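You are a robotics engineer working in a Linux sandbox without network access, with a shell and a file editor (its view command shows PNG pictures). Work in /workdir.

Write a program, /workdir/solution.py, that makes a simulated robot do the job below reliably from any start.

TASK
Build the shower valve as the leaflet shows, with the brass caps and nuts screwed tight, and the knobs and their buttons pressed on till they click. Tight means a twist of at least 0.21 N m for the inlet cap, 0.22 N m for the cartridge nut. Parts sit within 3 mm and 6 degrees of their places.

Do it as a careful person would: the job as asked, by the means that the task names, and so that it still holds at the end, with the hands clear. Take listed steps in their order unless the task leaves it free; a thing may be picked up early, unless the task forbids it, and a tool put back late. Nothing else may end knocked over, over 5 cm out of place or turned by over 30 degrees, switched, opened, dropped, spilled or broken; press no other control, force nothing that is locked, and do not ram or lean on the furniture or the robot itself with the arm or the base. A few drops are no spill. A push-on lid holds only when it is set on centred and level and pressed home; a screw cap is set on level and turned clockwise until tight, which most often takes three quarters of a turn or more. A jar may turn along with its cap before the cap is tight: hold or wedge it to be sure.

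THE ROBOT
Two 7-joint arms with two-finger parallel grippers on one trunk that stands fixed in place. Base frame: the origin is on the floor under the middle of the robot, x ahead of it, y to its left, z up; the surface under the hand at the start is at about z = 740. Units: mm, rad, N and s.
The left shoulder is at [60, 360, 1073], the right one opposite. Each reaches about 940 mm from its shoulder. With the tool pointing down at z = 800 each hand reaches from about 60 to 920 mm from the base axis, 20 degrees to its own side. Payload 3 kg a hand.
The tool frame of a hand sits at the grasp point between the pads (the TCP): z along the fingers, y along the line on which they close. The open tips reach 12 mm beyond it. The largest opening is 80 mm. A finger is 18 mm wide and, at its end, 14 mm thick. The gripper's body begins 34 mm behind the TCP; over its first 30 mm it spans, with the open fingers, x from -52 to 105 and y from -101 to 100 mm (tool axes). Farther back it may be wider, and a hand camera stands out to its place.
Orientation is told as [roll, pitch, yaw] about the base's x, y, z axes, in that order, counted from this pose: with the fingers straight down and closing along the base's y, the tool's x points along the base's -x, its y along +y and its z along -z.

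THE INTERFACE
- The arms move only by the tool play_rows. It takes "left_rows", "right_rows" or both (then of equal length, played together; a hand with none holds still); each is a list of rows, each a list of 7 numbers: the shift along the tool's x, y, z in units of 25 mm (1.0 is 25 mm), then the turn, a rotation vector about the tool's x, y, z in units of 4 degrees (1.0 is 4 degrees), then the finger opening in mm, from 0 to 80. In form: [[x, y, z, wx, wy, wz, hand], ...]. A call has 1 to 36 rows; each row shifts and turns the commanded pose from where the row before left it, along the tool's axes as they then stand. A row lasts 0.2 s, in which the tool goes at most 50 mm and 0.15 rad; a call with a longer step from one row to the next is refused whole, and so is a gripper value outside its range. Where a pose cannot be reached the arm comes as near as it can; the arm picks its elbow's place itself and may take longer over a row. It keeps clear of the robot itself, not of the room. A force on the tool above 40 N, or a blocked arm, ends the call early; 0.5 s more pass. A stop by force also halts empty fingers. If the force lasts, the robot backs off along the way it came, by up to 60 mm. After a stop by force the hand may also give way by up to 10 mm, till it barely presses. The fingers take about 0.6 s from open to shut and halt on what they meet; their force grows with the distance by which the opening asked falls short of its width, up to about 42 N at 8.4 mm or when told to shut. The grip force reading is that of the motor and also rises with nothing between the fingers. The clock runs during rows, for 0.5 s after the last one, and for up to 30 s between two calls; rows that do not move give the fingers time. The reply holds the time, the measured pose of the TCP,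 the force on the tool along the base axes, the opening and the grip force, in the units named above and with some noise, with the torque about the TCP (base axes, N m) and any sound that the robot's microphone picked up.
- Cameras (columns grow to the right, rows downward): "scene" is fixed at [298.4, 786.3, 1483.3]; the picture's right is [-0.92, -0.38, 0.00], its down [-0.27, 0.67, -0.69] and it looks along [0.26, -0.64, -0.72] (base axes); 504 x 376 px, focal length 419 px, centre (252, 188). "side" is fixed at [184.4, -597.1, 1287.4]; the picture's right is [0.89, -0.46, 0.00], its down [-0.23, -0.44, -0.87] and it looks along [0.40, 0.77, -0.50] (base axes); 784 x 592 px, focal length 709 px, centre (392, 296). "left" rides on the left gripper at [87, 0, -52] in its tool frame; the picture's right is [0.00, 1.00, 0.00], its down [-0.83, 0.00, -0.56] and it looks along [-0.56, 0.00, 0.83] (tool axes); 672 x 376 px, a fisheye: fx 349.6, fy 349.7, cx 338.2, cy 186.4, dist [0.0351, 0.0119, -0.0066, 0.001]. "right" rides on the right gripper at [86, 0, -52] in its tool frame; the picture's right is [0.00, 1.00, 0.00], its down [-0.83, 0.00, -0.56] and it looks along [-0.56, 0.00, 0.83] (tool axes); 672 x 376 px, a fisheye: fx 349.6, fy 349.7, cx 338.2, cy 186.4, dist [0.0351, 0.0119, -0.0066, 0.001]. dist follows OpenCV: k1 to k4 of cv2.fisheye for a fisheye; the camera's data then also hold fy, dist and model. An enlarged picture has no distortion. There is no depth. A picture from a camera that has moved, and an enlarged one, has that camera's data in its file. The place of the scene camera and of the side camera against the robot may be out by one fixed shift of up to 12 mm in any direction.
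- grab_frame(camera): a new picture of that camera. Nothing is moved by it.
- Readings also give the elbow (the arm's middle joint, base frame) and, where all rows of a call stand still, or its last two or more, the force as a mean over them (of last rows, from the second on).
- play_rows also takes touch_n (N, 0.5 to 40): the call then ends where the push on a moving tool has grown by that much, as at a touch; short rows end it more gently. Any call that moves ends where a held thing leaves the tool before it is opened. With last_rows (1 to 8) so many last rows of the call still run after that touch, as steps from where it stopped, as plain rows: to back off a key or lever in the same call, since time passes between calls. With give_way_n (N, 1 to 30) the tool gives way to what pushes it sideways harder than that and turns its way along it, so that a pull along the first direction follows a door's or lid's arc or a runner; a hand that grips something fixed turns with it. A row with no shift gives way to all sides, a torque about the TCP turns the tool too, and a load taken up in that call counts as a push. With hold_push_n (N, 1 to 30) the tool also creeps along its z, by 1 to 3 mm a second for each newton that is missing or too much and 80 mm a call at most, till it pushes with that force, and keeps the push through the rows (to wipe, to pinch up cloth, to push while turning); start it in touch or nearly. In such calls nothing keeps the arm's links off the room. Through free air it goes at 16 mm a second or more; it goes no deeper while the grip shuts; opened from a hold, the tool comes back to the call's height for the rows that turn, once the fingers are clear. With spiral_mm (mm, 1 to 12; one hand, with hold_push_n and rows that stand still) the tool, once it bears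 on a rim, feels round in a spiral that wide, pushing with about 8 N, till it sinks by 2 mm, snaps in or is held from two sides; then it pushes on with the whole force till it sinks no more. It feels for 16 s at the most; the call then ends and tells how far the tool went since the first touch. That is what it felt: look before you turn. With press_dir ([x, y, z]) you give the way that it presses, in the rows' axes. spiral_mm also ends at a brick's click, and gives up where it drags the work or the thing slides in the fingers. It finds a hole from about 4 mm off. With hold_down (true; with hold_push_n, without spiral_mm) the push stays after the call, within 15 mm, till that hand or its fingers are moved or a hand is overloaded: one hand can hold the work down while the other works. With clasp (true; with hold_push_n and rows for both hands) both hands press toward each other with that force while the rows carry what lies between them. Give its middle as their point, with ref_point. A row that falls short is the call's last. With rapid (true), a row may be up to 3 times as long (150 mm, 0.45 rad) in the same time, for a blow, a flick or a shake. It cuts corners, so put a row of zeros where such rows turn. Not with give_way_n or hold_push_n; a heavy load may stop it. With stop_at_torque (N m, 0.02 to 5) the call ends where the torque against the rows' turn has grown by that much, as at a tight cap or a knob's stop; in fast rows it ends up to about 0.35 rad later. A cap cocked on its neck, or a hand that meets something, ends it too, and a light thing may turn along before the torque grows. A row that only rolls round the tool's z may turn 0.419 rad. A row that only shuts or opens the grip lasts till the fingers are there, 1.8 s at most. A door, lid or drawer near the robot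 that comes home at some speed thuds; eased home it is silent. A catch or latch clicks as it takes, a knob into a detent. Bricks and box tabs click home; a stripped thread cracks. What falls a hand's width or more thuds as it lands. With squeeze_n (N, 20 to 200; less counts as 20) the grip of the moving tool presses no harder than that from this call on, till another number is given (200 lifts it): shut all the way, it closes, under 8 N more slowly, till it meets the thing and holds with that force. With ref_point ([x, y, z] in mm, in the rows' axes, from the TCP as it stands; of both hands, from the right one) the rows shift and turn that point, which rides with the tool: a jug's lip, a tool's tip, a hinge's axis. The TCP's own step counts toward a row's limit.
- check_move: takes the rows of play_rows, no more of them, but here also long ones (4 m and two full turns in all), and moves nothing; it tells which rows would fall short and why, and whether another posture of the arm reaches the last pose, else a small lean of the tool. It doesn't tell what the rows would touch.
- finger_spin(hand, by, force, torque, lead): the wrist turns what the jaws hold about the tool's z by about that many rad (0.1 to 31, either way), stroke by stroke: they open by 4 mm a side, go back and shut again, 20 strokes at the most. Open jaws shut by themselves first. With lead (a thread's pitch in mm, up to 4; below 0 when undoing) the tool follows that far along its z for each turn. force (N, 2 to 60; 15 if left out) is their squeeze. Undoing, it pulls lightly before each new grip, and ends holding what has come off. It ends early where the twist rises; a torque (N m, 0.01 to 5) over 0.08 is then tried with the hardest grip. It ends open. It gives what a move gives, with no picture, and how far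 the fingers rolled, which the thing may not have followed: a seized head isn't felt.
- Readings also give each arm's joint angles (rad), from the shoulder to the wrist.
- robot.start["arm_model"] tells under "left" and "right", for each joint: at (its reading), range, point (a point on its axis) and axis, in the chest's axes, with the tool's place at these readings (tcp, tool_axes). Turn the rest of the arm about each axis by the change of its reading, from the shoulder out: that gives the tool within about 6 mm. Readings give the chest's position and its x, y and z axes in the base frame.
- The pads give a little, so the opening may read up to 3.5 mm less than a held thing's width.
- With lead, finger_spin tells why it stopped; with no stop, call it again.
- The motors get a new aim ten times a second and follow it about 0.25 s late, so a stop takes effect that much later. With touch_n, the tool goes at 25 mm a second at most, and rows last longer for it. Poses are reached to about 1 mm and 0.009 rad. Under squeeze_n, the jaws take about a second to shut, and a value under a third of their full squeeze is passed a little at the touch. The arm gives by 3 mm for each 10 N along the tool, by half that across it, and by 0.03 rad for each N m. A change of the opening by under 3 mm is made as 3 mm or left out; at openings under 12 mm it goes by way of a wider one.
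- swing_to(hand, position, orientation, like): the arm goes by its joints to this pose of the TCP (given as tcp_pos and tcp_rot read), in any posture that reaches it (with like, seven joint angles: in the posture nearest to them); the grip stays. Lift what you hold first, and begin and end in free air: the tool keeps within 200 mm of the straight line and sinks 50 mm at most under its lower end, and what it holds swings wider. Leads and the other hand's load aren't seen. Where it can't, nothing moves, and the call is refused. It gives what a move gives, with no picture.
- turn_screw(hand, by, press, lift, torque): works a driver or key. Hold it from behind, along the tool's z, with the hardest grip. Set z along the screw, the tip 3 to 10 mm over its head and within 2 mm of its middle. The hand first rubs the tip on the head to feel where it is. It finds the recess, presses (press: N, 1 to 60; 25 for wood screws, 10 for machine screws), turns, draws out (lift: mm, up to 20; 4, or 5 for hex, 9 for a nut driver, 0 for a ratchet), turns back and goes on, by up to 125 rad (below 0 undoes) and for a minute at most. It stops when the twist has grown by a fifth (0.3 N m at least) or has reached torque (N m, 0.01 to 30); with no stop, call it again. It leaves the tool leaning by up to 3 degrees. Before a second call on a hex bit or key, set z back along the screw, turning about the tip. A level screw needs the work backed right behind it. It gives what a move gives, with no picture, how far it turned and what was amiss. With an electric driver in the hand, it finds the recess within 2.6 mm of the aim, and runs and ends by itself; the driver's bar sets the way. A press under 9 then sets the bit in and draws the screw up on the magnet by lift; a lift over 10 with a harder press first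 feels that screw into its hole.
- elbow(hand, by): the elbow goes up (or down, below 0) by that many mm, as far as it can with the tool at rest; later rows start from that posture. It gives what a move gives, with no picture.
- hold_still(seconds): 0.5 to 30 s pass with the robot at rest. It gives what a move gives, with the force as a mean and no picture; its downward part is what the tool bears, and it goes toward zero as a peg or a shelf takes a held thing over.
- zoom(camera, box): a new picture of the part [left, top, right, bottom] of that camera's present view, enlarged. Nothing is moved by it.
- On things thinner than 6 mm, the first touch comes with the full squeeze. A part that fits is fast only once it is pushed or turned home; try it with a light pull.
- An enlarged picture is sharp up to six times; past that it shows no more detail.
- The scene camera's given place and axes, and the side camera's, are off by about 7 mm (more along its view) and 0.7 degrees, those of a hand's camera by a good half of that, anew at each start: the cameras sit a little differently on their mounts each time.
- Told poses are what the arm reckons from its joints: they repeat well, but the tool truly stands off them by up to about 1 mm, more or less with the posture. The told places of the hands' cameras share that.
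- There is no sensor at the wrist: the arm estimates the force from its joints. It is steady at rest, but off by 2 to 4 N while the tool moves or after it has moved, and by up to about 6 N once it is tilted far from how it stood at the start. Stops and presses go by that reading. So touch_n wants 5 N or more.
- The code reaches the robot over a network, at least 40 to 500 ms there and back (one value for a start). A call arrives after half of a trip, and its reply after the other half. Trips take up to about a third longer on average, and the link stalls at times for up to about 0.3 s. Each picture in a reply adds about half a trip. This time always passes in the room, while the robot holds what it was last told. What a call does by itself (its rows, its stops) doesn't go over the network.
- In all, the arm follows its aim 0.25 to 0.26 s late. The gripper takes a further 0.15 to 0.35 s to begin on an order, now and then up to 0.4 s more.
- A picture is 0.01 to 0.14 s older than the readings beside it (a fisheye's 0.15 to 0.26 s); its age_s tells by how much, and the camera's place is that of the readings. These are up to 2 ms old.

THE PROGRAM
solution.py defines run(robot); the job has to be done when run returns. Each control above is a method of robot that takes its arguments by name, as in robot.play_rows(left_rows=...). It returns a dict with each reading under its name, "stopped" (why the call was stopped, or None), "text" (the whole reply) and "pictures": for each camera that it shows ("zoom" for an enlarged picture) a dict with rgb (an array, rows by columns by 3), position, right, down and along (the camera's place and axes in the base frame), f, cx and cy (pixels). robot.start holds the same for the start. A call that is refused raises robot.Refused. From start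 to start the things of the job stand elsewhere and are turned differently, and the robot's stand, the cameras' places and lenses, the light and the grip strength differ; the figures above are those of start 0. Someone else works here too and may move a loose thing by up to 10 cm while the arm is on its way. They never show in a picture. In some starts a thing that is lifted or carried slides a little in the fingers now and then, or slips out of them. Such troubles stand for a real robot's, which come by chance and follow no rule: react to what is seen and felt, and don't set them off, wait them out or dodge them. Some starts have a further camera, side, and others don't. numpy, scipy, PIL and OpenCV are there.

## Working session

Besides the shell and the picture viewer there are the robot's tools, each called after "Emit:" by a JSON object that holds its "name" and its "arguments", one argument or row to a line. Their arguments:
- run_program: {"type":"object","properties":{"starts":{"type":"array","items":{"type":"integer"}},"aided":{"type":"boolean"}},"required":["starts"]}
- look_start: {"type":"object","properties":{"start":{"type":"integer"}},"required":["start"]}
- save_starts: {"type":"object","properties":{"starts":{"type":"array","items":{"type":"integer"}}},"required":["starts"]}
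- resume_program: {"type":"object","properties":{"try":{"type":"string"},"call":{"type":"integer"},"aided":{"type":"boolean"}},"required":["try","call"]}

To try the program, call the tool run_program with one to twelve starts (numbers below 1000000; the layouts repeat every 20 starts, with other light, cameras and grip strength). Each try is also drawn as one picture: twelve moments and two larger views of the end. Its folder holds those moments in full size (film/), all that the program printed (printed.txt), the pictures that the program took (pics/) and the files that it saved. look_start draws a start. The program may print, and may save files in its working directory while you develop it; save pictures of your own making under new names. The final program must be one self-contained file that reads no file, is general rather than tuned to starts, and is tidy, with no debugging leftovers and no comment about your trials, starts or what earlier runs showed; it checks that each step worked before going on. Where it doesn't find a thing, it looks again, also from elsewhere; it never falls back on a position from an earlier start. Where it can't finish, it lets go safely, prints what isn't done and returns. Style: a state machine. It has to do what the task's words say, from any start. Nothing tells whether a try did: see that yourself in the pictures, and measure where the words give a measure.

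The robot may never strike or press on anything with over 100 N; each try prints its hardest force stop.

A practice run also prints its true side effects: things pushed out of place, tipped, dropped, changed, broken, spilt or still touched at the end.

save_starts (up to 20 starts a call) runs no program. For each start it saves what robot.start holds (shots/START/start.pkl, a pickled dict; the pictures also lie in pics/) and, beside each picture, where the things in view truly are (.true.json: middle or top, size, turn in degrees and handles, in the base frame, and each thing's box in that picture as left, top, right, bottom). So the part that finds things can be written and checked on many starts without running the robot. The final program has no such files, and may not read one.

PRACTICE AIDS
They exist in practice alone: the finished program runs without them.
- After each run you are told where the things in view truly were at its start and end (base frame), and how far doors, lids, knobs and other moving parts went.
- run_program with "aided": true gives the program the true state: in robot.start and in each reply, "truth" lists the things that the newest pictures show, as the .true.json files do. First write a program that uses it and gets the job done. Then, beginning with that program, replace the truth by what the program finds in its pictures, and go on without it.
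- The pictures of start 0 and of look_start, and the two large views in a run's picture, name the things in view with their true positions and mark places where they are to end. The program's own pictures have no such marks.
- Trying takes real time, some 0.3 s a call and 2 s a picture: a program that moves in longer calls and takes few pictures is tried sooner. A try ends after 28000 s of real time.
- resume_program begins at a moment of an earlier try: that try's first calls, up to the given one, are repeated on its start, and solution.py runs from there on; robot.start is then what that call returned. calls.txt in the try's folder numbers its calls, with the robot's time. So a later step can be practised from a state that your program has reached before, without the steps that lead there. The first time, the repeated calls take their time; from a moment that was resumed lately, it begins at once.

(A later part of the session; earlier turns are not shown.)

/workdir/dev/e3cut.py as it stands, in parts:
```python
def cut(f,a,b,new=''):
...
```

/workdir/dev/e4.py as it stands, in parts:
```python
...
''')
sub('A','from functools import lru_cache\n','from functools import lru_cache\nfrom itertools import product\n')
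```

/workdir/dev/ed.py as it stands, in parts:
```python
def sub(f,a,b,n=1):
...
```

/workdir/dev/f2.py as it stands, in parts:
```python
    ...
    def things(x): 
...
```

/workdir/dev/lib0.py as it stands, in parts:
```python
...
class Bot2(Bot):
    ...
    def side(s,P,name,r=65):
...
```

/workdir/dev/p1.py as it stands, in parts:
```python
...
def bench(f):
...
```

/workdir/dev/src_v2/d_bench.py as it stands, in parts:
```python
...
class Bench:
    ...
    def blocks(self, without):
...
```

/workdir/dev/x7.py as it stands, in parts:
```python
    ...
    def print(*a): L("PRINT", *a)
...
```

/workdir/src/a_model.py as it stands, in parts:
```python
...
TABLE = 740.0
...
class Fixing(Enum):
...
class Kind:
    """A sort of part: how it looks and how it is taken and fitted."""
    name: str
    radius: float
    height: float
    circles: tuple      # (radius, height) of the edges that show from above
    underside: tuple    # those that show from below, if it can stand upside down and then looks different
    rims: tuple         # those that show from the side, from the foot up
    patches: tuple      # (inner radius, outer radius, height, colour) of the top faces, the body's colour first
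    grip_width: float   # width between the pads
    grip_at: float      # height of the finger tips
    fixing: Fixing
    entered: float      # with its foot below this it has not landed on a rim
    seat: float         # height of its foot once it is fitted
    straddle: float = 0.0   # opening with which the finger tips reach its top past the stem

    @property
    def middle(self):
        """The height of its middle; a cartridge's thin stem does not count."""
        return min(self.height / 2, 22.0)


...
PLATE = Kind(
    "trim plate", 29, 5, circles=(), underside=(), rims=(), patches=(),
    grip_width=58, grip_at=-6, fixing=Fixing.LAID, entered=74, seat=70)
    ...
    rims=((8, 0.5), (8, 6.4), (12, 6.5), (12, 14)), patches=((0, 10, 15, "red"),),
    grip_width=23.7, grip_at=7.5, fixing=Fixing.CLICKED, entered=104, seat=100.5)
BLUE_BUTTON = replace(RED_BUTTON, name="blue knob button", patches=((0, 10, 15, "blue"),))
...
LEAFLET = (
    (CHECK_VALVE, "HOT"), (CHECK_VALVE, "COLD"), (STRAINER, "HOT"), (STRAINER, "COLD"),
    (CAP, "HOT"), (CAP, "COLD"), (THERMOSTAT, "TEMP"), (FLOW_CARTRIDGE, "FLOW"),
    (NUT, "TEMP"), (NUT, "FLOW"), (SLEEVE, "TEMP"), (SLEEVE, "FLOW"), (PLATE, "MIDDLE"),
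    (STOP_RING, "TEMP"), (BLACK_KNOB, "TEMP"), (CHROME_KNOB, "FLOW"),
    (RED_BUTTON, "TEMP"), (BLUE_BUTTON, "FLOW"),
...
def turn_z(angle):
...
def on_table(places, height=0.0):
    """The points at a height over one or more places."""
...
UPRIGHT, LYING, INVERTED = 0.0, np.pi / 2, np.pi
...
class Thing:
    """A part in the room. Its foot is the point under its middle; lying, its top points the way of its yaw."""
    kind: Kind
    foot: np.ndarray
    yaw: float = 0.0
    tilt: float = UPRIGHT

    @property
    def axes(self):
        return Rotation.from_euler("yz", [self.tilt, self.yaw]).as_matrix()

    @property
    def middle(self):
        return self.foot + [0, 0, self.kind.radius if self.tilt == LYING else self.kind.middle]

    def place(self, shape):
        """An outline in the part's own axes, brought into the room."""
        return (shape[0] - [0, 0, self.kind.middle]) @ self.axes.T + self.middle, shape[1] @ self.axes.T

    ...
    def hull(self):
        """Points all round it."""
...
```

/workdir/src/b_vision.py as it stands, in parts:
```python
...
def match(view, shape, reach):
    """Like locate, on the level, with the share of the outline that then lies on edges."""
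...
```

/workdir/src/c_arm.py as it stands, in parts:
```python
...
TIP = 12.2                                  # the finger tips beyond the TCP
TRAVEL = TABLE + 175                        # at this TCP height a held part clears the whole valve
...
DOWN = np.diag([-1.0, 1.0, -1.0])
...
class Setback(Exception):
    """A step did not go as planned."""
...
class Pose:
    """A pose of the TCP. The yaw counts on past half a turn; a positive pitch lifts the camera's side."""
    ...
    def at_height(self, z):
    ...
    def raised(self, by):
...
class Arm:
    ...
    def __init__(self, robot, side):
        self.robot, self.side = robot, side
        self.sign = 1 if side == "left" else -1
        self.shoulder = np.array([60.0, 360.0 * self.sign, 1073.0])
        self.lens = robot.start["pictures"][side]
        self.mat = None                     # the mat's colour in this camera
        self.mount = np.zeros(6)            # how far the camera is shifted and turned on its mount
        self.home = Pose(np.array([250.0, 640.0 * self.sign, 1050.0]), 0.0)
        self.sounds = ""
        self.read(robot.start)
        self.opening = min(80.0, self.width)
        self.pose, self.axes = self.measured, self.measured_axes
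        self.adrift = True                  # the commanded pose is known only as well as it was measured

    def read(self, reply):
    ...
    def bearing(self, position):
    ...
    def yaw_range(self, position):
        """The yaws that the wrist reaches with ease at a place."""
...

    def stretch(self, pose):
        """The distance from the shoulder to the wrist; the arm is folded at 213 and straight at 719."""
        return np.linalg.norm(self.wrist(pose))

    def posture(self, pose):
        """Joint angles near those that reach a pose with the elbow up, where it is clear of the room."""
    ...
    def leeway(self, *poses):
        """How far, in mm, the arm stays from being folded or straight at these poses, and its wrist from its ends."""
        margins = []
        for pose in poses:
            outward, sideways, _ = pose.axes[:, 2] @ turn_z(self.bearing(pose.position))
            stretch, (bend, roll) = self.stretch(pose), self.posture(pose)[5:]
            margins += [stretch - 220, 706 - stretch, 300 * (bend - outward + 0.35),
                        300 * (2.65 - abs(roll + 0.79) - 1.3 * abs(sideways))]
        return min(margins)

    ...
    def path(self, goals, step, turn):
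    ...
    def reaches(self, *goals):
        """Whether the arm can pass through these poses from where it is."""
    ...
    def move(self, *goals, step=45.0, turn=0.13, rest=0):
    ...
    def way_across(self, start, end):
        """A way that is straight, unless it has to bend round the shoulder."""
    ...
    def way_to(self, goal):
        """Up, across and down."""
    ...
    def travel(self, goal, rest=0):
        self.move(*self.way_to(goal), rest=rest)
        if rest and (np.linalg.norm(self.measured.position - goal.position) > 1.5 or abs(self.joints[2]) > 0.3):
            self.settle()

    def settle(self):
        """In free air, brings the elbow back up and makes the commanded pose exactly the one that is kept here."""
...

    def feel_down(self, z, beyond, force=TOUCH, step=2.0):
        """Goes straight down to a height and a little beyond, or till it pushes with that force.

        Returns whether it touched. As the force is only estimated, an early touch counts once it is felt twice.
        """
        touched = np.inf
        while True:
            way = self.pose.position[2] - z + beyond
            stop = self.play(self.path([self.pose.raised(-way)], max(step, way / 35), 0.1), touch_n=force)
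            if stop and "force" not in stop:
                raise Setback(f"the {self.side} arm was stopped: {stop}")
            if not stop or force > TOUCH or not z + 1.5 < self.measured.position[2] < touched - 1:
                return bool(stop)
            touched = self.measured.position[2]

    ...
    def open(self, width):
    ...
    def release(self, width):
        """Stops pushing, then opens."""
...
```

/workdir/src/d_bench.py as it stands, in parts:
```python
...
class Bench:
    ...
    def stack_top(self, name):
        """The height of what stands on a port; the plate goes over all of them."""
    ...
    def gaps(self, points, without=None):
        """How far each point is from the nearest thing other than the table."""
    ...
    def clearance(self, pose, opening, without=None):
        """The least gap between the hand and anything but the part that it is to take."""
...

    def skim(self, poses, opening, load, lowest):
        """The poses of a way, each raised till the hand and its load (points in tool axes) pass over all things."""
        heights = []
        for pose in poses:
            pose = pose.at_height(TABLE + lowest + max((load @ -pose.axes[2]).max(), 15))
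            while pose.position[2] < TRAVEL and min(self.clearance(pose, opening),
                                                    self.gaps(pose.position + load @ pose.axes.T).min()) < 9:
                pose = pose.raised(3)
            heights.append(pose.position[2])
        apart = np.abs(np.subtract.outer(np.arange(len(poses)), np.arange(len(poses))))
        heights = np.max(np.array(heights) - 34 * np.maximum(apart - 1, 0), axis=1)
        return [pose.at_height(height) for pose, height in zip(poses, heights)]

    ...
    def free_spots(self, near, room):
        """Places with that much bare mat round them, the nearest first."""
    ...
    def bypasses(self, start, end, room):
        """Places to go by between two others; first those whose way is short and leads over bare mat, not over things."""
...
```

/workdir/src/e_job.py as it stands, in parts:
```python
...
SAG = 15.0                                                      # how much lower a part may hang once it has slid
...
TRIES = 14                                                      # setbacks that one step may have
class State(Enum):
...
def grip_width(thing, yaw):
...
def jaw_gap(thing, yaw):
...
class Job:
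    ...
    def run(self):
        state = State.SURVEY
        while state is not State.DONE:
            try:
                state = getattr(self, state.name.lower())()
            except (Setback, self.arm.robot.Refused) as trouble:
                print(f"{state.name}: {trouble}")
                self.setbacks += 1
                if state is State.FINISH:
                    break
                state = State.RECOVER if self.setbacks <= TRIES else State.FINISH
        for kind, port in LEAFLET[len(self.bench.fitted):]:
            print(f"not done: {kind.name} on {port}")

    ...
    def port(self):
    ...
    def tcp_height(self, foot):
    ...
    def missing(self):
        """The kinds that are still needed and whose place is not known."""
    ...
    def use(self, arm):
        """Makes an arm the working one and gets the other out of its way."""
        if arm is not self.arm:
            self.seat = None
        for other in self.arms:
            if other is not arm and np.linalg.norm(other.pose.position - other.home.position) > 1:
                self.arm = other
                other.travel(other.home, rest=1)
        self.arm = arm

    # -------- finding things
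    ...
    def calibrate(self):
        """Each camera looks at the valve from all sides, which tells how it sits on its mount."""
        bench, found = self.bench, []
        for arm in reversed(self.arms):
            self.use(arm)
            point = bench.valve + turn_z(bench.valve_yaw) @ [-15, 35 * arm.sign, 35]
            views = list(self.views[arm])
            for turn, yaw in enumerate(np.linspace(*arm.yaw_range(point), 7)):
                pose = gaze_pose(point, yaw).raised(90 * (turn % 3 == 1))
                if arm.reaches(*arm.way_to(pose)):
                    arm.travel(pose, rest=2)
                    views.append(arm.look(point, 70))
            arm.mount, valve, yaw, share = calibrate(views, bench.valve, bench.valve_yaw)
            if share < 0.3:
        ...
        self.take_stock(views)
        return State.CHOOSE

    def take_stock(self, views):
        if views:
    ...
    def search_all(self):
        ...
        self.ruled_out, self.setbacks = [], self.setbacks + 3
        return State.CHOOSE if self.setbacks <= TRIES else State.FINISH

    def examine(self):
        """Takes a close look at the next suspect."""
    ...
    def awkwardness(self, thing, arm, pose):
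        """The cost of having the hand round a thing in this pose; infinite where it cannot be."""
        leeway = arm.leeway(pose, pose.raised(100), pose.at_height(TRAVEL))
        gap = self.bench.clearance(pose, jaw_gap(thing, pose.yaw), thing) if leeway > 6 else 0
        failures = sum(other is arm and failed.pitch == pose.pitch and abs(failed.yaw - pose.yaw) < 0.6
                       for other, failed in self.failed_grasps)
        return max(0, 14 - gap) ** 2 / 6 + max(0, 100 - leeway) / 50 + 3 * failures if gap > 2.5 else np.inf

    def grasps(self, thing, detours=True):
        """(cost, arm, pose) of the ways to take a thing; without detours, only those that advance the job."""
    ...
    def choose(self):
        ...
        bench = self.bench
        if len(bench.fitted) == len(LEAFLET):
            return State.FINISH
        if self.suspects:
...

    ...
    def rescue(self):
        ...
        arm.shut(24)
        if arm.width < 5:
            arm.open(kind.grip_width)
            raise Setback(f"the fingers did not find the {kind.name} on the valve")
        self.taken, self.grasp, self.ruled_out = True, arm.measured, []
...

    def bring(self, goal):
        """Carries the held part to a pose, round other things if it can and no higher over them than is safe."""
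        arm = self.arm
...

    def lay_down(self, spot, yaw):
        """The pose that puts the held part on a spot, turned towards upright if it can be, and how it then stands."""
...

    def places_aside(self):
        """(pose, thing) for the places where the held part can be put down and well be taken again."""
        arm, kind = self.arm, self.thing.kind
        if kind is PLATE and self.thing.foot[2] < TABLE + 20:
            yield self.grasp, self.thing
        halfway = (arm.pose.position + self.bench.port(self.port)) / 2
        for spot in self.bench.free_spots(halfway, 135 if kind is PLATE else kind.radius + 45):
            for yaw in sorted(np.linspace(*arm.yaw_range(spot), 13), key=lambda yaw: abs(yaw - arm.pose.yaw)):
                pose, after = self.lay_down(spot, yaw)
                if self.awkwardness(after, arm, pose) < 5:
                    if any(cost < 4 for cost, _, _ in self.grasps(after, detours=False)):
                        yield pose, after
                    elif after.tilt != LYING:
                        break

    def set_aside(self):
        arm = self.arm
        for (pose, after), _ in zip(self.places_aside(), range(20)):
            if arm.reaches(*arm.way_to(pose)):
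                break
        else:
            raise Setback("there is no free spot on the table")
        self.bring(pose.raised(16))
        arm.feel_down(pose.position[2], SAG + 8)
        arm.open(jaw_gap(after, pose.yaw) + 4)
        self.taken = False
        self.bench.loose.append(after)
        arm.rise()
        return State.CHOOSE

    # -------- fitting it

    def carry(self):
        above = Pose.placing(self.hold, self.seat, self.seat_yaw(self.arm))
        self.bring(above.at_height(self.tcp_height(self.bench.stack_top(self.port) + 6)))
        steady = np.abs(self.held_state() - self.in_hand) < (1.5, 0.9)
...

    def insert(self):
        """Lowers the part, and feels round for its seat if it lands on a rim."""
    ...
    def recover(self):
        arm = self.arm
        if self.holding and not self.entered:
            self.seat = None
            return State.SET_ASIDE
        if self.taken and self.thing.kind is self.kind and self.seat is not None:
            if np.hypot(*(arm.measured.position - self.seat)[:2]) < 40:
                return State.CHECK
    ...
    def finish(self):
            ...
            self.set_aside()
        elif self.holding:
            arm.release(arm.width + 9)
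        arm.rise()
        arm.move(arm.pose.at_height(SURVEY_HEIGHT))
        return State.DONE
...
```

```bash
cd /workdir && cat src/b_vision.py | sed -n 120,333p; cat dev/h1.py dev/r4.py
```

```text
    return np.column_stack([x.ravel(), y.ravel(), np.zeros(x.size)])


def locate(view, shape, reach, fineness=0.1):
    """The level shift, of up to reach, that brings an outline onto a view's edges."""
    points, tangents = shape
    total, step = np.zeros(3), min(0.7, reach / 5)
    while True:
        total = total + best_shift(view, points + total, tangents, level_shifts(reach, step), max(0.12, 0.8 * step))[0]
        if step < fineness:
            return total
        reach, step = 1.5 * step, step / 3.5


def fit_edges(state, arrange, reaches, restrain=lambda state: []):
    """Adjusts a state till the (view, outline) pairs that arrange makes of it lie on the edges of these views.

    Each round looks for edges within the next of the reaches. Returns the state and the share of points on an edge.
    """
    def misfits(trial):
        across = [np.sum((view.project(shape[0]) - pixels) * normals, axis=1)[found] / scale
                  for (view, shape), (pixels, normals, found, scale) in zip(arrange(trial), edges)]
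        return np.concatenate(across + [restrain(trial)])

    for reach in reaches:
        edges = [view.nearest_edges(shape, reach) for view, shape in arrange(state)]
        count = sum(found.sum() for _, _, found, _ in edges)
        if count < 3 * len(state):
            return state, 0.0
        fit = least_squares(misfits, state, loss="cauchy", f_scale=reach / 5, x_scale="jac", max_nfev=20)
        state = fit.x
    shown = sum(view.shows(view.project(shape[0])).sum() for view, shape in arrange(state))
    return state, np.sum(np.abs(fit.fun[:count]) < 0.3) / shown


def match(view, shape, reach):
    """Like locate, on the level, with the share of the outline that then lies on edges."""
    shift, share = fit_edges(locate(view, shape, reach)[:2], lambda xy: [(view, placed(shape, [*xy, 0]))], (0.6, 0.4))
    return np.array([*shift, 0]), share


def rough_fit(view, guess, reach):
    """(fit, thing) for the shift of a guess that agrees best with the edges and the colours of a view."""
    shifts = level_shifts(reach, 0.9)
    scores = shift_scores(view, *guess.place(guess.edges(view.position)), shifts, 0.7)
    square = scores.reshape(round(np.sqrt(len(scores))), -1)
    best = peaks(square, -1)[:3] @ [len(square), 1]
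    things = [replace(guess, foot=guess.foot + shifts[i]) for i in best]
    return max(((scores[i] * looks_right(view, thing), thing) for i, thing in zip(best, things)), key=lambda fit: fit[0])


def fine_fit(view, guess):
    """(share of its outline that lies on edges, thing) for the exact place and turn of a good guess."""
    def moved(state):
        return replace(guess, foot=guess.foot + [*state[:2], 0], yaw=guess.yaw + state[2])

    shape = guess.edges(view.position)
    reaches = (2.0, 1.0, 0.5) if guess.tilt == LYING or guess.kind is PLATE else (0.6, 0.4)
    state, share = fit_edges(locate(view, guess.place(shape), 3.5), lambda s: [(view, moved(s).place(shape))],
                             reaches, lambda s: 2 * s[2:])
    return share * looks_right(view, moved(state)), moved(state)


def looks_right(view, thing):
    """From 0 to 1: whether a thing is in view, has its colours and has mat round it."""
    kind = thing.kind
    if kind is PLATE:
        return 1.0
    hull = view.project(thing.hull())
    middle, corners = hull.mean(axis=0), hull[cv2.convexHull(hull.astype(np.float32), returnPoints=False)[:, 0]]
    tests = [view.shows(hull).mean() / 0.7, view.amount("mat", middle + 1.15 * (corners - middle)) / 0.6]
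    if thing.tilt == UPRIGHT:
        rings = [(outer, height, colour, 0.45) for _, outer, height, colour in kind.patches]
    else:
        rings = [(0.7 * kind.radius, kind.middle, kind.patches[0][3], 0.2)]
    tests += [view.amount(colour, view.project(thing.place(outline([(radius, height)]))[0])) / enough
              for radius, height, colour, enough in rings]
    return min(1.0, *tests)


def recognise(view, expected):
    """How a part really stands or lies near the place where it is expected; None if no such part is there."""
    kind = expected.kind
    if kind is PLATE:
        on_end = [replace(expected, foot=on_table(expected.foot, height)) for height in (PLATE_REST, 0)]
    else:
        on_end = [replace(expected, tilt=tilt) for tilt in ((UPRIGHT, INVERTED) if kind.underside else (UPRIGHT,))]
    lying = [replace(expected, tilt=LYING, yaw=expected.yaw + turn) for turn in np.arange(-24, 24) * np.pi / 24 if kind.rims]
    for reach, enough in ((8, 0.7), (27, 0.5)):
        rough = sorted((rough_fit(view, guess, reach) for guess in lying), key=lambda fit: -fit[0])[:8]
        rough += [rough_fit(view, guess, span) for guess in on_end for span in (reach / 3, reach)]
        share, thing = max((fine_fit(view, guess) for _, guess in rough),
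                           key=lambda fit: fit[0] + 0.04 * np.cos(fit[1].yaw - expected.yaw))
        if share > enough:
            return thing
    return None


def mat_colour(views):
    """The colour that most of the table has."""
    return np.median(np.vstack([view.log[::8, ::8].reshape(-1, 3) for view in views]), axis=0)


def ring_mean(image, inner, outer, step):
    n = int(np.ceil(outer / step))
    distance = np.hypot(*np.mgrid[-n:n + 1, -n:n + 1]) * step
    kernel = ((distance >= inner) & (distance <= outer)).astype(np.float32)
    return cv2.filter2D(np.nan_to_num(image), -1, kernel / kernel.sum())


def peaks(image, least):
    """The cells where an image has a peak, the highest first."""
    cells = np.argwhere((image > least) & (image >= cv2.dilate(image, np.ones((9, 9), np.uint8))))
    return cells[np.argsort(-image[tuple(cells.T)])]


def sightings(view, kind, grid):
    """(score, place) of everything in a view that looks like an upright part of this kind."""
    flats = [view.flatten(view.likeness(colour), grid, height) for _, _, height, colour in kind.patches]
    inner, outer, height, _ = kind.patches[0]
    match = np.min([ring_mean(flat, p[0], p[1], grid.step) for flat, p in zip(flats, kind.patches)], axis=0)
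    match -= ring_mean(flats[0], kind.radius + 2, kind.radius + 6, grid.step)
    points, tangents = outline(kind.circles, 24)
    found = []
    for cell in peaks(match, 0.2):
        foot = on_table(grid.place(cell))
        if view.shows(view.project(points + foot)).all():
            shift, fit = best_shift(view, points + foot, tangents, level_shifts(4, 0.8), 0.7)
            found.append((fit * np.sqrt(match[tuple(cell)]), (foot + shift)[:2]))
    return found


def standing(views, kind, grid):
    """(support, foot) of all that several views agree on as an upright part of this kind."""
    seen = sorted(((score, place, i) for i, view in enumerate(views) for score, place in sightings(view, kind, grid)),
                  key=lambda s: -s[0])
    while seen:
        near = [s for s in seen if np.linalg.norm(s[1] - seen[0][1]) < 11]
        seen = [s for s in seen if np.linalg.norm(s[1] - near[0][1]) >= 11]
        foot = on_table(np.median([s[1] for s in near], axis=0))
        rim = outline([(kind.radius + 4, kind.height)], 8)[0] + foot
        showing = sum(view.shows(view.project(rim)).all() for view in views)
        scores = {i: score / (1 + np.sum((place - foot[:2]) ** 2) / 16) for score, place, i in reversed(near)}
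        yield sum(scores.values()) / (max(showing, len(scores)) + 0.5), foot


def mosaic(views, colour, grid, height, masks=None, unseen=0.0):
    """The mean likeness to a colour over all views, on a level plane. Masks hold NaN for the pixels to leave out."""
    flats = np.array([view.flatten(view.likeness(colour) + mask, grid, height)
                      for view, mask in zip(views, masks or [0] * len(views))])
    count = np.isfinite(flats).sum(axis=0)
    return np.where(count > 0, np.nansum(flats, axis=0) / np.maximum(count, 1), unseen)


def changes(before, after, grid, height):
    """The cells of a level plane where a view shows something that an earlier one did not, shadows aside."""
    old, new = (np.nan_to_num(view.flatten(view.blurred(1.0), grid, height)) for view in (before, after))
    near = np.ones((5, 5), np.uint8)
    change = new - np.clip(new, cv2.erode(old, near), cv2.dilate(old, near))
    shade = cv2.medianBlur(change.mean(axis=2), 5).clip(-0.25, 0)
    bare = mosaic([after], "mat", grid, height, unseen=1.0) > 0.5
    return (np.linalg.norm(change - shade[..., None], axis=2) > 0.12) & (old[..., 0] > 0) & ~bare


def find_bar(image, grid, half):
    """Middle and turn of the blob that is most like a bar with these half sizes along x and y."""
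    mask = cv2.morphologyEx((image > 0.5).astype(np.uint8), cv2.MORPH_OPEN, np.ones((3, 3), np.uint8))
    best, misfit = None, 25.0
    for contour in cv2.findContours(mask, cv2.RETR_EXTERNAL, cv2.CHAIN_APPROX_SIMPLE)[0]:
        corners = grid.place(cv2.boxPoints(cv2.minAreaRect(contour))[:, ::-1])
        short, long = sorted((corners[1] - corners[0], corners[2] - corners[1]), key=np.linalg.norm)
        error = abs(np.linalg.norm(short) / 2 - half[0]) + abs(np.linalg.norm(long) / 2 - half[1]) / 2
        if error < misfit:
            long = long * np.sign(long[1])
            best, misfit = (corners.mean(axis=0), np.arctan2(-long[0], long[1])), error
    return best


def valve_edges(view, valve, yaw, open_ports):
    """Which points of the valve's outline a view shows; the body hides the labels from behind."""
    shape = valve_outline(open_ports)
    points = placed(shape, valve, yaw)[0]
    rays = (view.position - points) @ turn_z(yaw)
    past_body = shape[0][:, 0] + rays[:, 0] / rays[:, 2] * (BODY_TOP - LABEL_TOP) < -BODY_HALF[0] - 1
    shown = view.shows(view.project(points), 5) & (past_body | (shape[0][:, 2] > LABEL_TOP))
    return shape[0][shown], shape[1][shown]


def calibrate(views, valve, yaw):
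    """Fits a camera's mount and the pose of the bare valve to views taken with that camera.

    Returns the mount, the valve's place and yaw, and the share of the valve's outline that lies on edges.
    """
    def arrange(trial):
        for view in views:
            view.remount(trial[:6])
        return [(view, placed(shape, on_table(trial[6:8]), trial[8])) for view, shape in shapes]

    def restrain(trial):
        return np.r_[trial[:3] / 10, trial[3:6] * 60]

    def misfits(trial):
        errors = [(view.project(shape[0][::20]) - pixels).ravel() / view.scale(shape[0][0])
                  for (view, shape), pixels in zip(arrange(trial), matches)]
        return np.concatenate(errors + [restrain(trial)])

    state = np.r_[np.zeros(6), valve[:2], yaw]
    for reach in (16, 5):
        shapes = [(view, valve_edges(view, on_table(state[6:8]), state[8], LABEL_HALF)) for view in views]
        shapes = [(view, shape) for view, shape in shapes if len(shape[0]) > 120]
        matches = [view.project(shape[0][::20] + locate(view, shape, reach, 0.3)) for view, shape in arrange(state)]
        state = least_squares(misfits, state, loss="soft_l1", f_scale=0.5, x_scale="jac").x
    state, share = fit_edges(state, arrange, (2.0, 1.2, 0.7, 0.5), restrain)
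    return state[:6], on_table(state[6:8]), state[8], share
from ld import *
run=sys.argv[1]; ns=[int(x) for x in sys.argv[2:]]
ims=[]
for n in ns:
    v=ldv(run,n); ims.append(cv2.resize(v.rgb,(420,420)))
Image.fromarray(np.hstack(ims)).save('/workdir/dev/o.png')
from ld import *
K={k.name:k for k,_ in LEAFLET}; ims=[]
for a in sys.argv[1:]:
    run,n=a.split(':'); v=ldv(run,int(n)); k,foot,yaw,tilt=v.m['thing']; e=Thing(K[k],foot,yaw,tilt)
    t=recognise(v,e); s,f=fine_fit(v,e); print(a,t and (t.foot-foot,t.yaw-yaw,fine_fit(v,t)[0]),'direct %.2f looks %.2f'%(s,looks_right(v,f)),f.foot-foot,f.yaw-yaw)
    f=t or f; ims.append(cv2.resize(draw(v,f.place(f.edges(v.position))[0]),(400,400)))
Image.fromarray(np.hstack(ims)).save('o.png')
```

```bash
cd /workdir/dev && cat ld.py | head -40; python3 r4.py 047_start63:1282 047_start63:1289 047_start63:1295 047_start63:1313 && cp o.png o1.png
```

```text
import sys,pickle,glob,time,json
sys.path.insert(0,'/workdir')
exec(''.join(open(f).read() for f in sorted(glob.glob('/workdir/src/*.py'))))
from PIL import Image
np.set_printoptions(precision=2,suppress=True,linewidth=200)
def metas(run): return [(int(f[-8:-4]),pickle.load(open(f,'rb'))) for f in sorted(glob.glob(f'/workdir/runs/{run}/z*.pkl'))]
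def ldv(run,n,m=None,mount=None):
    m=m or pickle.load(open(f'/workdir/runs/{run}/z{n:04d}.pkl','rb'))
    F=sorted(glob.glob(f'/workdir/runs/{run}/pics/*_zoom.png'),key=lambda x:int(x.split('/')[-1].split('_')[0])); Z=sorted(glob.glob(f'/workdir/runs/{run}/z*.pkl')); f=F[len(F)-len(Z)+Z.index(f'/workdir/runs/{run}/z{n:04d}.pkl')]
    p=dict(m['cam'],rgb=np.array(Image.open(f).convert('RGB'))); v=View(p,m['tcp'],m['mount'] if mount is None else mount,m['mat']); v.rgb=p['rgb']; v.m=m; v.n=n; v.file=f; return v
def draw(v,P,col=(255,0,255),im=None):
    im=v.rgb.copy() if im is None else im
    for u in v.project(P):
        if np.all(np.abs(u)<1e4): cv2.circle(im,(int(round(u[0]*16)),int(round(u[1]*16))),20,col,-1,cv2.LINE_AA,4)
    return im
047_start63:1282 (array([-1.  ,  1.32,  0.  ]), np.float64(-1.2846175384260703), np.float64(0.6979166666666666)) direct 0.28 looks 1.00 [1.08 3.33 0.  ] 7.292492558283527e-05
047_start63:1289 (array([ 0.84, -2.25,  0.  ]), np.float64(4.090566911862936e-07), np.float64(0.4895833333333333)) direct 0.44 looks 1.00 [ 0.32 -0.13  0.  ] 0.013342633918512758
047_start63:1295 None direct 0.39 looks 1.00 [ 0.57 -0.47  0.  ] 4.0459768414047304e-05
047_start63:1313 None direct 0.46 looks 1.00 [-0.56  0.8   0.  ] -0.05363847836054103
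```

View /workdir/dev/o1.png

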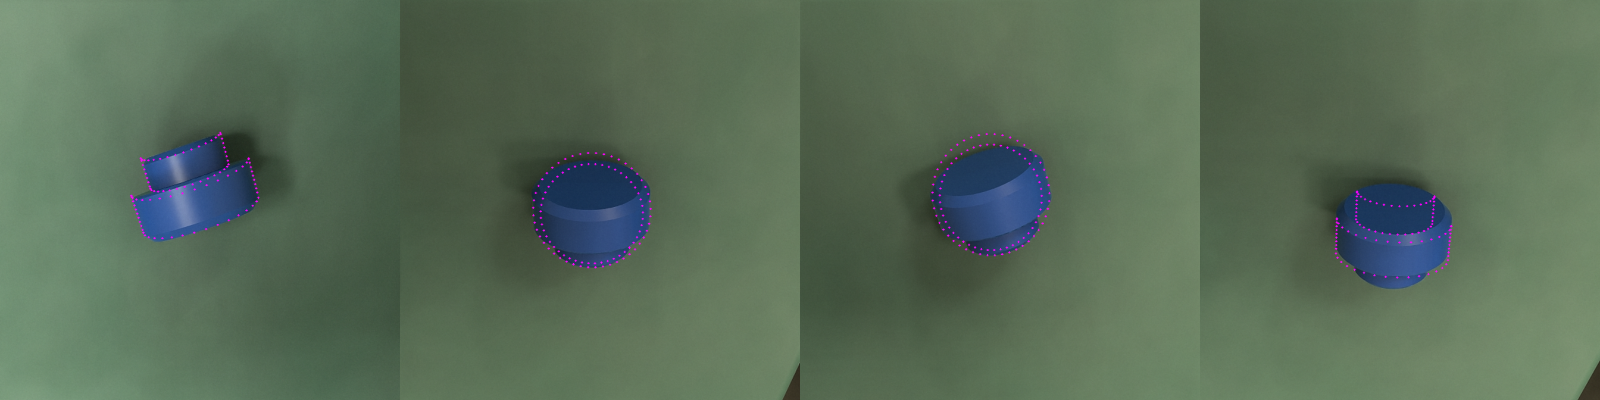

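```bash
cd /workdir && cat > dev/q1.py <<'EOF'
import re,sys,glob
import numpy as np
for pat in sys.argv[1:]:
    big=[];n=0;sw=0
    for f in sorted(glob.glob(f'/workdir/runs/{pat}*/log.txt')):
        prev={}
        for l in open(f):
            m=re.match(r'  (\d+) t=(\S+) (\w+) (\w) n=(\d+) .*? p=\[(.*?)\] r=\[(.*?)\].* q=\[(.*?)\]',l)
            if not m: continue
            q=np.array(eval(m[8])); p=np.array(eval(m[6])); h=m[4]
            if m[3]=='swing' and h in prev:
                sw+=1; d=np.abs(q-prev[h][0]).max()
                if d>1.0: big.append((f[14:25],m[1],h,prev[h][2].round(),'->',p.round(),prev[h][0],'dt %.1f'%(float(m[2])-prev[h][3])))
            prev[h]=(q,p,prev.get(h,(0,p))[1],float(m[2]))
    print(pat,'swings',sw,'big',len(big))
    for b in big[:25]: print('  ',*b)
EOF
python3 dev/q1.py 045 047; grep -n "home = " dev/src_v5/c_arm.py
```

```text
045 swings 313 big 2
   045_start54 361 l [436. -48. 760.] -> [436. -49. 915.] [ 2.2  0.7 -1.2  2.4  0.5  0.3  0.8] dt 2.9
   045_start54 363 l [436. -49. 915.] -> [ 370.  529. 1050.] [ 0.7 -1.2 -1.   2.6 -0.9  1.5  0.3] dt 3.1
047 swings 371 big 15
   047_start60 419 l [ 494. -219.  915.] -> [ 250.  641. 1050.] [ 0.2 -1.3 -1.   2.6 -0.9  1.6 -0.2] dt 3.1
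   047_start60 969 l [496. 345. 759.] -> [496. 345. 915.] [-1.  -0.2  1.2  2.7  0.8  0.4 -1. ] dt 3.4
   047_start61 319 r [ 559. -300.  755.] -> [ 559. -302.  915.] [ 0.5  0.7 -0.6  1.6  0.5  1.8  0.1] dt 2.5
   047_start61 379 r [ 440.   38. 1061.] -> [ 250. -640. 1050.] [ 0.2 -1.2 -1.   2.7 -0.9  1.5 -0.2] dt 2.6
   047_start61 382 l [ 250.  640. 1049.] -> [497. 136. 925.] [-1.3 -0.3  1.8  2.4  0.5  0.7  1.3] dt 3.7
   047_start61 456 r [ 335. -134.  762.] -> [ 334. -134.  915.] [-0.5 -0.2  1.   2.6  0.6  1.1 -2.7] dt 2.9
   047_start61 460 l [ 250.  640. 1050.] -> [ 345. -138.  898.] [-1.1 -0.6  2.2  2.1  0.6  0.8  0.2] dt 4.4
   047_start61 1163 r [ 360. -164.  767.] -> [ 360. -164.  914.] [-1.6  0.8  1.7  2.9 -0.5  0.5 -1.2] dt 5.7
   047_start62 297 l [503. 320. 755.] -> [504. 321. 915.] [ 0.5  0.5 -0.7  2.   0.7  1.7  0.2] dt 3.2
   047_start63 574 l [ 250.  640. 1050.] -> [549.  72. 929.] [-1.6 -0.5  2.1  2.1  0.6  0.9  1.2] dt 4.3
   047_start63 709 l [ 250.  640. 1050.] -> [552.  -1. 929.] [-1.6 -0.6  2.1  1.9  0.7  1.   1.2] dt 4.6
   047_start63 746 r [ 578. -267.  755.] -> [ 579. -268.  915.] [ 1.7  0.9 -1.3  2.5 -0.   0.3 -1.6] dt 2.4
   047_start63 919 l [ 100.  622. 1008.] -> [ 290.  540. 1060.] [ 1.3  0.9 -2.1  2.7 -0.2  1.8 -2.2] dt 5.7
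   047_start63 1426 l [ 250.  640. 1050.] -> [397.  -6. 895.] [-1.1 -0.4  1.9  2.4  0.6  0.7  0.7] dt 4.1
   047_start63 1455 r [ 531. -218.  755.] -> [ 531. -219.  915.] [ 0.7  0.6 -0.7  1.9  0.8  1.8  0.2] dt 3.0
58:        self.home = Pose(np.array([370.0, 530.0 * self.sign, 1050.0]), 0.0)
```

```bash
cd /workdir && cp -r src dev/src_v6 && cat dev/ed.py dev/e3cut.py && cat > dev/e5.py <<'EOF'
import sys; sys.path.insert(0,'/workdir/dev')
from ed import sub
from e3cut import cut
# ---- model: a button can also rest aslant
sub('A','''    straddle: float = 0.0   # opening with which the finger tips reach its top past the stem
''','''    straddle: float = 0.0   # opening with which the finger tips reach its top past the stem
    slants: tuple = (0.0,)  # how far its top end can be raised when it lies on its side
''')
sub('A','''fixing=Fixing.CLICKED, entered=104, seat=100.5)''','''fixing=Fixing.CLICKED, entered=104, seat=100.5, slants=(0.0, 0.59))''')
sub('A','''    tilt: float = UPRIGHT

    @property
    def axes(self):
        return Rotation.from_euler("yz", [self.tilt, self.yaw]).as_matrix()''','''    tilt: float = UPRIGHT
    slant: float = 0.0

    @property
    def axes(self):
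        return Rotation.from_euler("yz", [self.tilt - self.slant, self.yaw]).as_matrix()''')
sub('B','''        on_end = [replace(expected, tilt=tilt) for tilt in ((UPRIGHT, INVERTED) if kind.underside else (UPRIGHT,))]
    lying = [replace(expected, tilt=LYING, yaw=expected.yaw + turn) for turn in np.arange(-24, 24) * np.pi / 24 if kind.rims]
''','''        tilts = (UPRIGHT, INVERTED) if kind.underside else (UPRIGHT,)
        on_end = [Thing(kind, expected.foot, expected.yaw, tilt) for tilt in tilts]
    lying = [Thing(kind, expected.foot, expected.yaw + turn, LYING, slant)
             for turn, slant in product(np.arange(-24, 24) * np.pi / 24, kind.slants) if kind.rims]
''')
# ---- arm
sub('C','''        self.home = Pose(np.array([250.0, 640.0 * self.sign, 1050.0]), 0.0)
''','''        self.home = Pose(np.array([250.0, 640.0 * self.sign, 1050.0]), 0.0)     # out of the other arm's way
        self.ready = Pose(np.array([600.0, 300.0 * self.sign, 1050.0]), 0.0)    # high over the table
''')
sub('C','''    def stretch(self, pose):''','''    def forearm(self, pose):
        """Two points on the low end of the forearm."""
        wrist = self.wrist(pose)
        return self.shoulder + wrist + [[0, 0, 0], [*-100 * wrist[:2] / np.linalg.norm(wrist[:2]), 45]]

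    def lean(self, pose):
        """How far the fingers point away from the shoulder, and how far to one side."""
        outward, sideways, _ = pose.axes[:, 2] @ turn_z(self.bearing(pose.position))
        return outward, abs(sideways)

    def stretch(self, pose):''')
sub('C','''            outward, sideways, _ = pose.axes[:, 2] @ turn_z(self.bearing(pose.position))
            stretch, (bend, roll) = self.stretch(pose), self.posture(pose)[5:]
''','''            stretch, (outward, sideways), (bend, roll) = self.stretch(pose), self.lean(pose), self.posture(pose)[5:]
''')
sub('C','1.3 * abs(sideways))]','1.3 * sideways)]')
cut('/workdir/src/c_arm.py','            self.settle()\n\n    def settle(self):','    def feel_down(','''            self.swing(goal)

    def swing(self, goal):
        """Goes through free air by the joints. The elbow is then up, and the commanded pose exactly the goal."""
        orientation = Rotation.from_matrix(goal.axes @ DOWN).as_euler("xyz")
        try:
            reply = self.robot.swing_to(hand=self.side, position=goal.position.tolist(),
                                        orientation=orientation.tolist(), like=self.posture(goal))
        except self.robot.Refused:
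            self.move(*self.way_to(goal), rest=2)
            return
        self.read(reply)
        self.adrift = bool(reply["stopped"])
        self.pose, self.axes = (self.measured, self.measured_axes) if self.adrift else (goal, goal.axes)
        if self.adrift:
            raise Setback(f"the {self.side} arm was stopped: {reply['stopped']}")

    def rise(self):
        """Lifts the empty hand clear of everything."""
        self.move(self.pose.at_height(max(TRAVEL, self.pose.position[2])), step=25)
        if abs(self.pose.pitch) > 0.3:
            self.swing(self.ready)
        elif self.adrift:
            self.swing(self.pose)

''')
# ---- bench
sub('D','''    def skim(self, poses, opening, load, lowest):
        """The poses of a way, each raised till the hand and its load (points in tool axes) pass over all things."""''','''    def spares(self, arm, pose):
        """Whether the forearm keeps off the table and all that is on it."""
        points = arm.forearm(pose)
        return min(self.gaps(points).min(), points[0, 2] - TABLE) > 100

    def skim(self, arm, poses, load, lowest):
        """The poses of a way, each raised till the arm and its load (points in tool axes) pass over all things."""
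        def clear(pose):
            gap = min(self.clearance(pose, arm.width), self.gaps(pose.position + load @ pose.axes.T).min())
            return gap >= 9 and self.spares(arm, pose)
''')
sub('D','''            while pose.position[2] < TRAVEL and min(self.clearance(pose, opening),
                                                    self.gaps(pose.position + load @ pose.axes.T).min()) < 9:''','''            while pose.position[2] < TRAVEL and not clear(pose):''')
# ---- job
sub('J','''                if state is State.FINISH:
                    break
                state = State.RECOVER if self.setbacks <= TRIES else State.FINISH
''','''                if state is State.FINISH:
                    break
                state = State.RECOVER if self.setbacks <= TRIES + 3 else State.FINISH
''')
sub('J','''            if other is not arm and np.linalg.norm(other.pose.position - other.home.position) > 1:
                self.arm = other
                other.travel(other.home, rest=1)
        self.arm = arm
''','''            if other is not arm and other.pose is not other.home:
                self.arm = other
                other.rise()
                other.swing(other.home)
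        self.arm = arm
        if arm.pose is arm.home:
            arm.swing(arm.ready)
''')
sub('J','''        return State.CHOOSE if self.setbacks <= TRIES else State.FINISH

    def examine''','''        return State.CHOOSE

    def examine''')
sub('J','''        if len(bench.fitted) == len(LEAFLET):
            return State.FINISH''','''        if len(bench.fitted) == len(LEAFLET) or self.setbacks > TRIES:
            return State.FINISH''')
sub('J','''        gap = self.bench.clearance(pose, jaw_gap(thing, pose.yaw), thing) if leeway > 6 else 0
        failures = sum(other is arm and failed.pitch == pose.pitch and abs(failed.yaw - pose.yaw) < 0.6
                       for other, failed in self.failed_grasps)
        return max(0, 14 - gap) ** 2 / 6 + max(0, 100 - leeway) / 50 + 3 * failures if gap > 2.5 else np.inf
''','''        if leeway < 6 or not self.bench.spares(arm, pose):
            return np.inf
        gap = self.bench.clearance(pose, jaw_gap(thing, pose.yaw), thing)
        failures = sum(other is arm and failed.pitch == pose.pitch and abs(failed.yaw - pose.yaw) < 0.6
                       for other, failed in self.failed_grasps)
        strain = max(0, 100 - leeway) / 50 + 4 * arm.lean(pose)[1]
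        return max(0, 14 - gap) ** 2 / 6 + strain + 3 * failures if gap > 2.5 else np.inf
''')
sub('J','''        if arm.width < 5:
            arm.open(kind.grip_width)
''','''        if arm.width < min(kind.height, kind.grip_width) - 4:
            arm.open(kind.grip_width)
''')
cut('/workdir/src/e_job.py','    def bring(self, goal):','    def lay_down(','''    def way_with_part(self, goal):
        """A way for the held part, round other things if it can and no higher over them than is safe."""
        arm = self.arm
        vias = (replace(goal, position=on_table(place, 50))
                for place in self.bench.bypasses(arm.pose.position, goal.position, self.thing.kind.radius + 15))
        via = next((via for via in vias if arm.leeway(via) > 10), goal)
        way = [arm.pose] + arm.path(arm.way_across(arm.pose, via)[1:] + arm.way_across(via, goal)[1:], 22.0, 0.13)
        load = (self.thing.hull() - self.grasp.position) @ self.grasp.axes
        return self.bench.skim(arm, way, load, 75 if self.missing() else 11) + [goal]

    def bring(self, way):
        self.arm.move(*way, step=42.0, turn=0.135, rest=2)

''')
cut('/workdir/src/e_job.py','    def places_aside(self):','    # -------- fitting it','''    def places_aside(self):
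        """(pose, thing) for the places where the held part can be put down and well be taken again."""
        arm, kind = self.arm, self.thing.kind
        halfway = (arm.pose.position + self.bench.port(self.port)) / 2
        for spot in self.bench.free_spots(halfway, 135 if kind is PLATE else kind.radius + 45):
            options = [self.lay_down(spot, yaw) for yaw in np.linspace(*arm.yaw_range(spot), 13)]
            costs = [self.awkwardness(after, arm, pose) + 0.4 * abs(pose.yaw - arm.pose.yaw) for pose, after in options]
            for cost, (pose, after) in sorted(zip(costs, options), key=lambda option: option[0])[:3]:
                if cost < 5 and arm.leeway(*arm.path(arm.way_across(arm.pose, pose)[1:], 80.0, 0.3)) > 3:
                    if any(cost < 5 for cost, _, _ in self.grasps(after, detours=False)):
                        yield pose, after
                        break

    def set_aside(self):
        """Puts the held part on a free spot, or else back where it stood; the plate belongs on its blocks."""
        arm = self.arm
        back = [(self.grasp, self.thing)] * int(self.thing.foot[2] < TABLE + 20)
        for pose, after in chain(back * (self.thing.kind is PLATE), islice(self.places_aside(), 20), back):
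            way = self.way_with_part(pose.raised(16))
            if arm.reaches(*way[3::4], way[-1]):
                break
        else:
            raise Setback("there is no free spot on the table")
        self.bring(way)
        arm.feel_down(pose.position[2], SAG + 8)
        arm.open(max(arm.width, grip_width(after, pose.yaw)) + 18)
        self.taken, self.setbacks = False, self.setbacks + 0.25
        self.failed_grasps += [(arm, pose)] * (after is self.thing)
        self.bench.loose.append(after)
        arm.rise()
        return State.CHOOSE

''')
sub('J','''        self.bring(above.at_height(self.tcp_height(self.bench.stack_top(self.port) + 6)))''','''        self.bring(self.way_with_part(above.at_height(self.tcp_height(self.bench.stack_top(self.port) + 6))))''')
sub('J','''        if self.holding and not self.entered:
            self.set_aside()
        elif self.holding:
            arm.release(arm.width + 9)
''','''        if self.holding:
            arm.feel_down(TABLE + TIP + 2, 0)
            arm.release(arm.width + 9)
''')
sub('A','from itertools import product','from itertools import chain, islice, product')
EOF
python3 dev/e5.py && sed -n '/    def travel/,/    def feel_down/p' src/c_arm.py && ./build.sh final
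```

```text
def sub(f,a,b,n=1):
    f={'A':'a_model','B':'b_vision','C':'c_arm','D':'d_bench','J':'e_job'}.get(f,f); f=f if '/' in f else f'/workdir/src/{f}.py'
    s=open(f).read(); assert s.count(a)>=1,(f,a); assert n==0 or s.count(a)==1,('many',f,a); open(f,'w').write(s.replace(a,b))
def cut(f,a,b,new=''):
    p=f'/workdir/src/{f}.py'; s=open(p).read(); i=s.index(a); j=s.index(b,i) if b else len(s); open(p,'w').write(s[:i]+new+s[j:])Traceback (most recent call last):
  File "/workdir/dev/e5.py", line 48, in <module>
    cut('/workdir/src/c_arm.py','            self.settle()\n\n    def settle(self):','    def feel_down(','''            self.swing(goal)
    ~~~^^^^^^^^^^^^^^^^^^^^^^^^^^^^^^^^^^^^^^^^^^^^^^^^^^^^^^^^^^^^^^^^^^^^^^^^^^^^^^^^^^^^^^^^^^^^^^^^^^^^^^^^^^^^^^^^^^^^^^^^^^^^^^^^^^
    
    
    ...<22 lines>...
    
    
    ''')
    ^^^^
  File "/workdir/dev/e3cut.py", line 2, in cut
    p=f'/workdir/src/{f}.py'; s=open(p).read(); i=s.index(a); j=s.index(b,i) if b else len(s); open(p,'w').write(s[:i]+new+s[j:])
                                ~~~~^^^
FileNotFoundError: [Errno 2] No such file or directory: '/workdir/src//workdir/src/c_arm.py.py'
```

```bash
cd /workdir && cp dev/src_v6/*.py src/ && sed -i "s#'/workdir/src/c_arm.py'#'c_arm'#; s#'/workdir/src/e_job.py'#'e_job'#" dev/e5.py && python3 dev/e5.py && sed -n '/    def travel/,/    def feel_down/p' src/c_arm.py && ./build.sh final && cd dev && python3 r4.py 047_start63:1282 047_start63:1289 047_start63:1295 047_start63:1313 && cp o.png o1.png; cat p1.py
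```

```text
    def travel(self, goal, rest=0):
        self.move(*self.way_to(goal), rest=rest)
        if rest and (np.linalg.norm(self.measured.position - goal.position) > 1.5 or abs(self.joints[2]) > 0.3):
            self.swing(goal)

    def swing(self, goal):
        """Goes through free air by the joints. The elbow is then up, and the commanded pose exactly the goal."""
        orientation = Rotation.from_matrix(goal.axes @ DOWN).as_euler("xyz")
        try:
            reply = self.robot.swing_to(hand=self.side, position=goal.position.tolist(),
                                        orientation=orientation.tolist(), like=self.posture(goal))
        except self.robot.Refused:
            self.move(*self.way_to(goal), rest=2)
            return
        self.read(reply)
        self.adrift = bool(reply["stopped"])
        self.pose, self.axes = (self.measured, self.measured_axes) if self.adrift else (goal, goal.axes)
        if self.adrift:
            raise Setback(f"the {self.side} arm was stopped: {reply['stopped']}")

    def rise(self):
        """Lifts the empty hand clear of everything."""
        self.move(self.pose.at_height(max(TRAVEL, self.pose.position[2])), step=25)
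        if abs(self.pose.pitch) > 0.3:
            self.swing(self.ready)
        elif self.adrift:
            self.swing(self.pose)

    def feel_down(self, z, beyond, force=TOUCH, step=2.0):
1741 solution.py
047_start63:1282 (array([-1.  ,  1.32,  0.  ]), np.float64(-1.2846175384260703), np.float64(0.6979166666666666)) direct 0.28 looks 1.00 [1.08 3.33 0.  ] 7.292492558283527e-05
047_start63:1289 (array([ 0.84, -2.25,  0.  ]), np.float64(4.090566911862936e-07), np.float64(0.4895833333333333)) direct 0.44 looks 1.00 [ 0.32 -0.13  0.  ] 0.013342633918512758
047_start63:1295 (array([0.05, 1.02, 0.  ]), np.float64(-0.018286974515218102), np.float64(0.4791666666666667)) direct 0.39 looks 1.00 [ 0.57 -0.47  0.  ] 4.0459768414047304e-05
047_start63:1313 None direct 0.46 looks 1.00 [-0.56  0.8   0.  ] -0.05363847836054103
from ld import *
K={k.name:k for k,_ in LEAFLET}
def bench(f):
    b=Bench(); _, b.valve, b.valve_yaw, b.board, b.table, rest, loose, n, cal, _ = pickle.load(open(f,'rb'))
    b.rest = rest and Thing(PLATE,*rest); b.loose=[Thing(K[k],*x) for k,*x in loose]; b.fitted=list(LEAFLET[:n]); return b,n
if __name__=='__main__':
  R=[]
  for run in sys.argv[1:]:
    seen=set()
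    for f in sorted(glob.glob(f'/workdir/runs/{run}/s0*.pkl')):
        b,n=bench(f)
        if n in seen or n>=18 or n==12: continue
        seen.add(n); k,port=LEAFLET[n]; seat=b.port(port); T=[t for t in b.loose if t.kind is k]
        if not T: continue
        t=min(T,key=lambda t:np.linalg.norm(t.foot-seat)); b.loose.remove(t); t0=time.time()
        via=b.bypasses(t.foot,seat,k.radius+15)[0]; dt=time.time()-t0; W=[t.foot,*np.reshape(via,(-1,3)),seat]; L=V=O=0
        for p,q in zip(W,W[1:]):
            P=np.linspace(p,q,200); l=np.linalg.norm(q-p); on=(np.abs((P-b.valve)@turn_z(b.valve_yaw))[:,:2]<np.array([45,137])+k.radius).all(1)
            L+=l; V+=l*on.mean(); O+=l*((b.gaps(P)<k.radius+5)&~on).mean()
        R.append((V-45-k.radius,O,L,np.linalg.norm(t.foot-seat),dt))
  R=np.array(R); print(len(R),'mean excess over valve, over others, length, straight, dt',R.mean(0),'90%',np.percentile(R,90,axis=0))
```

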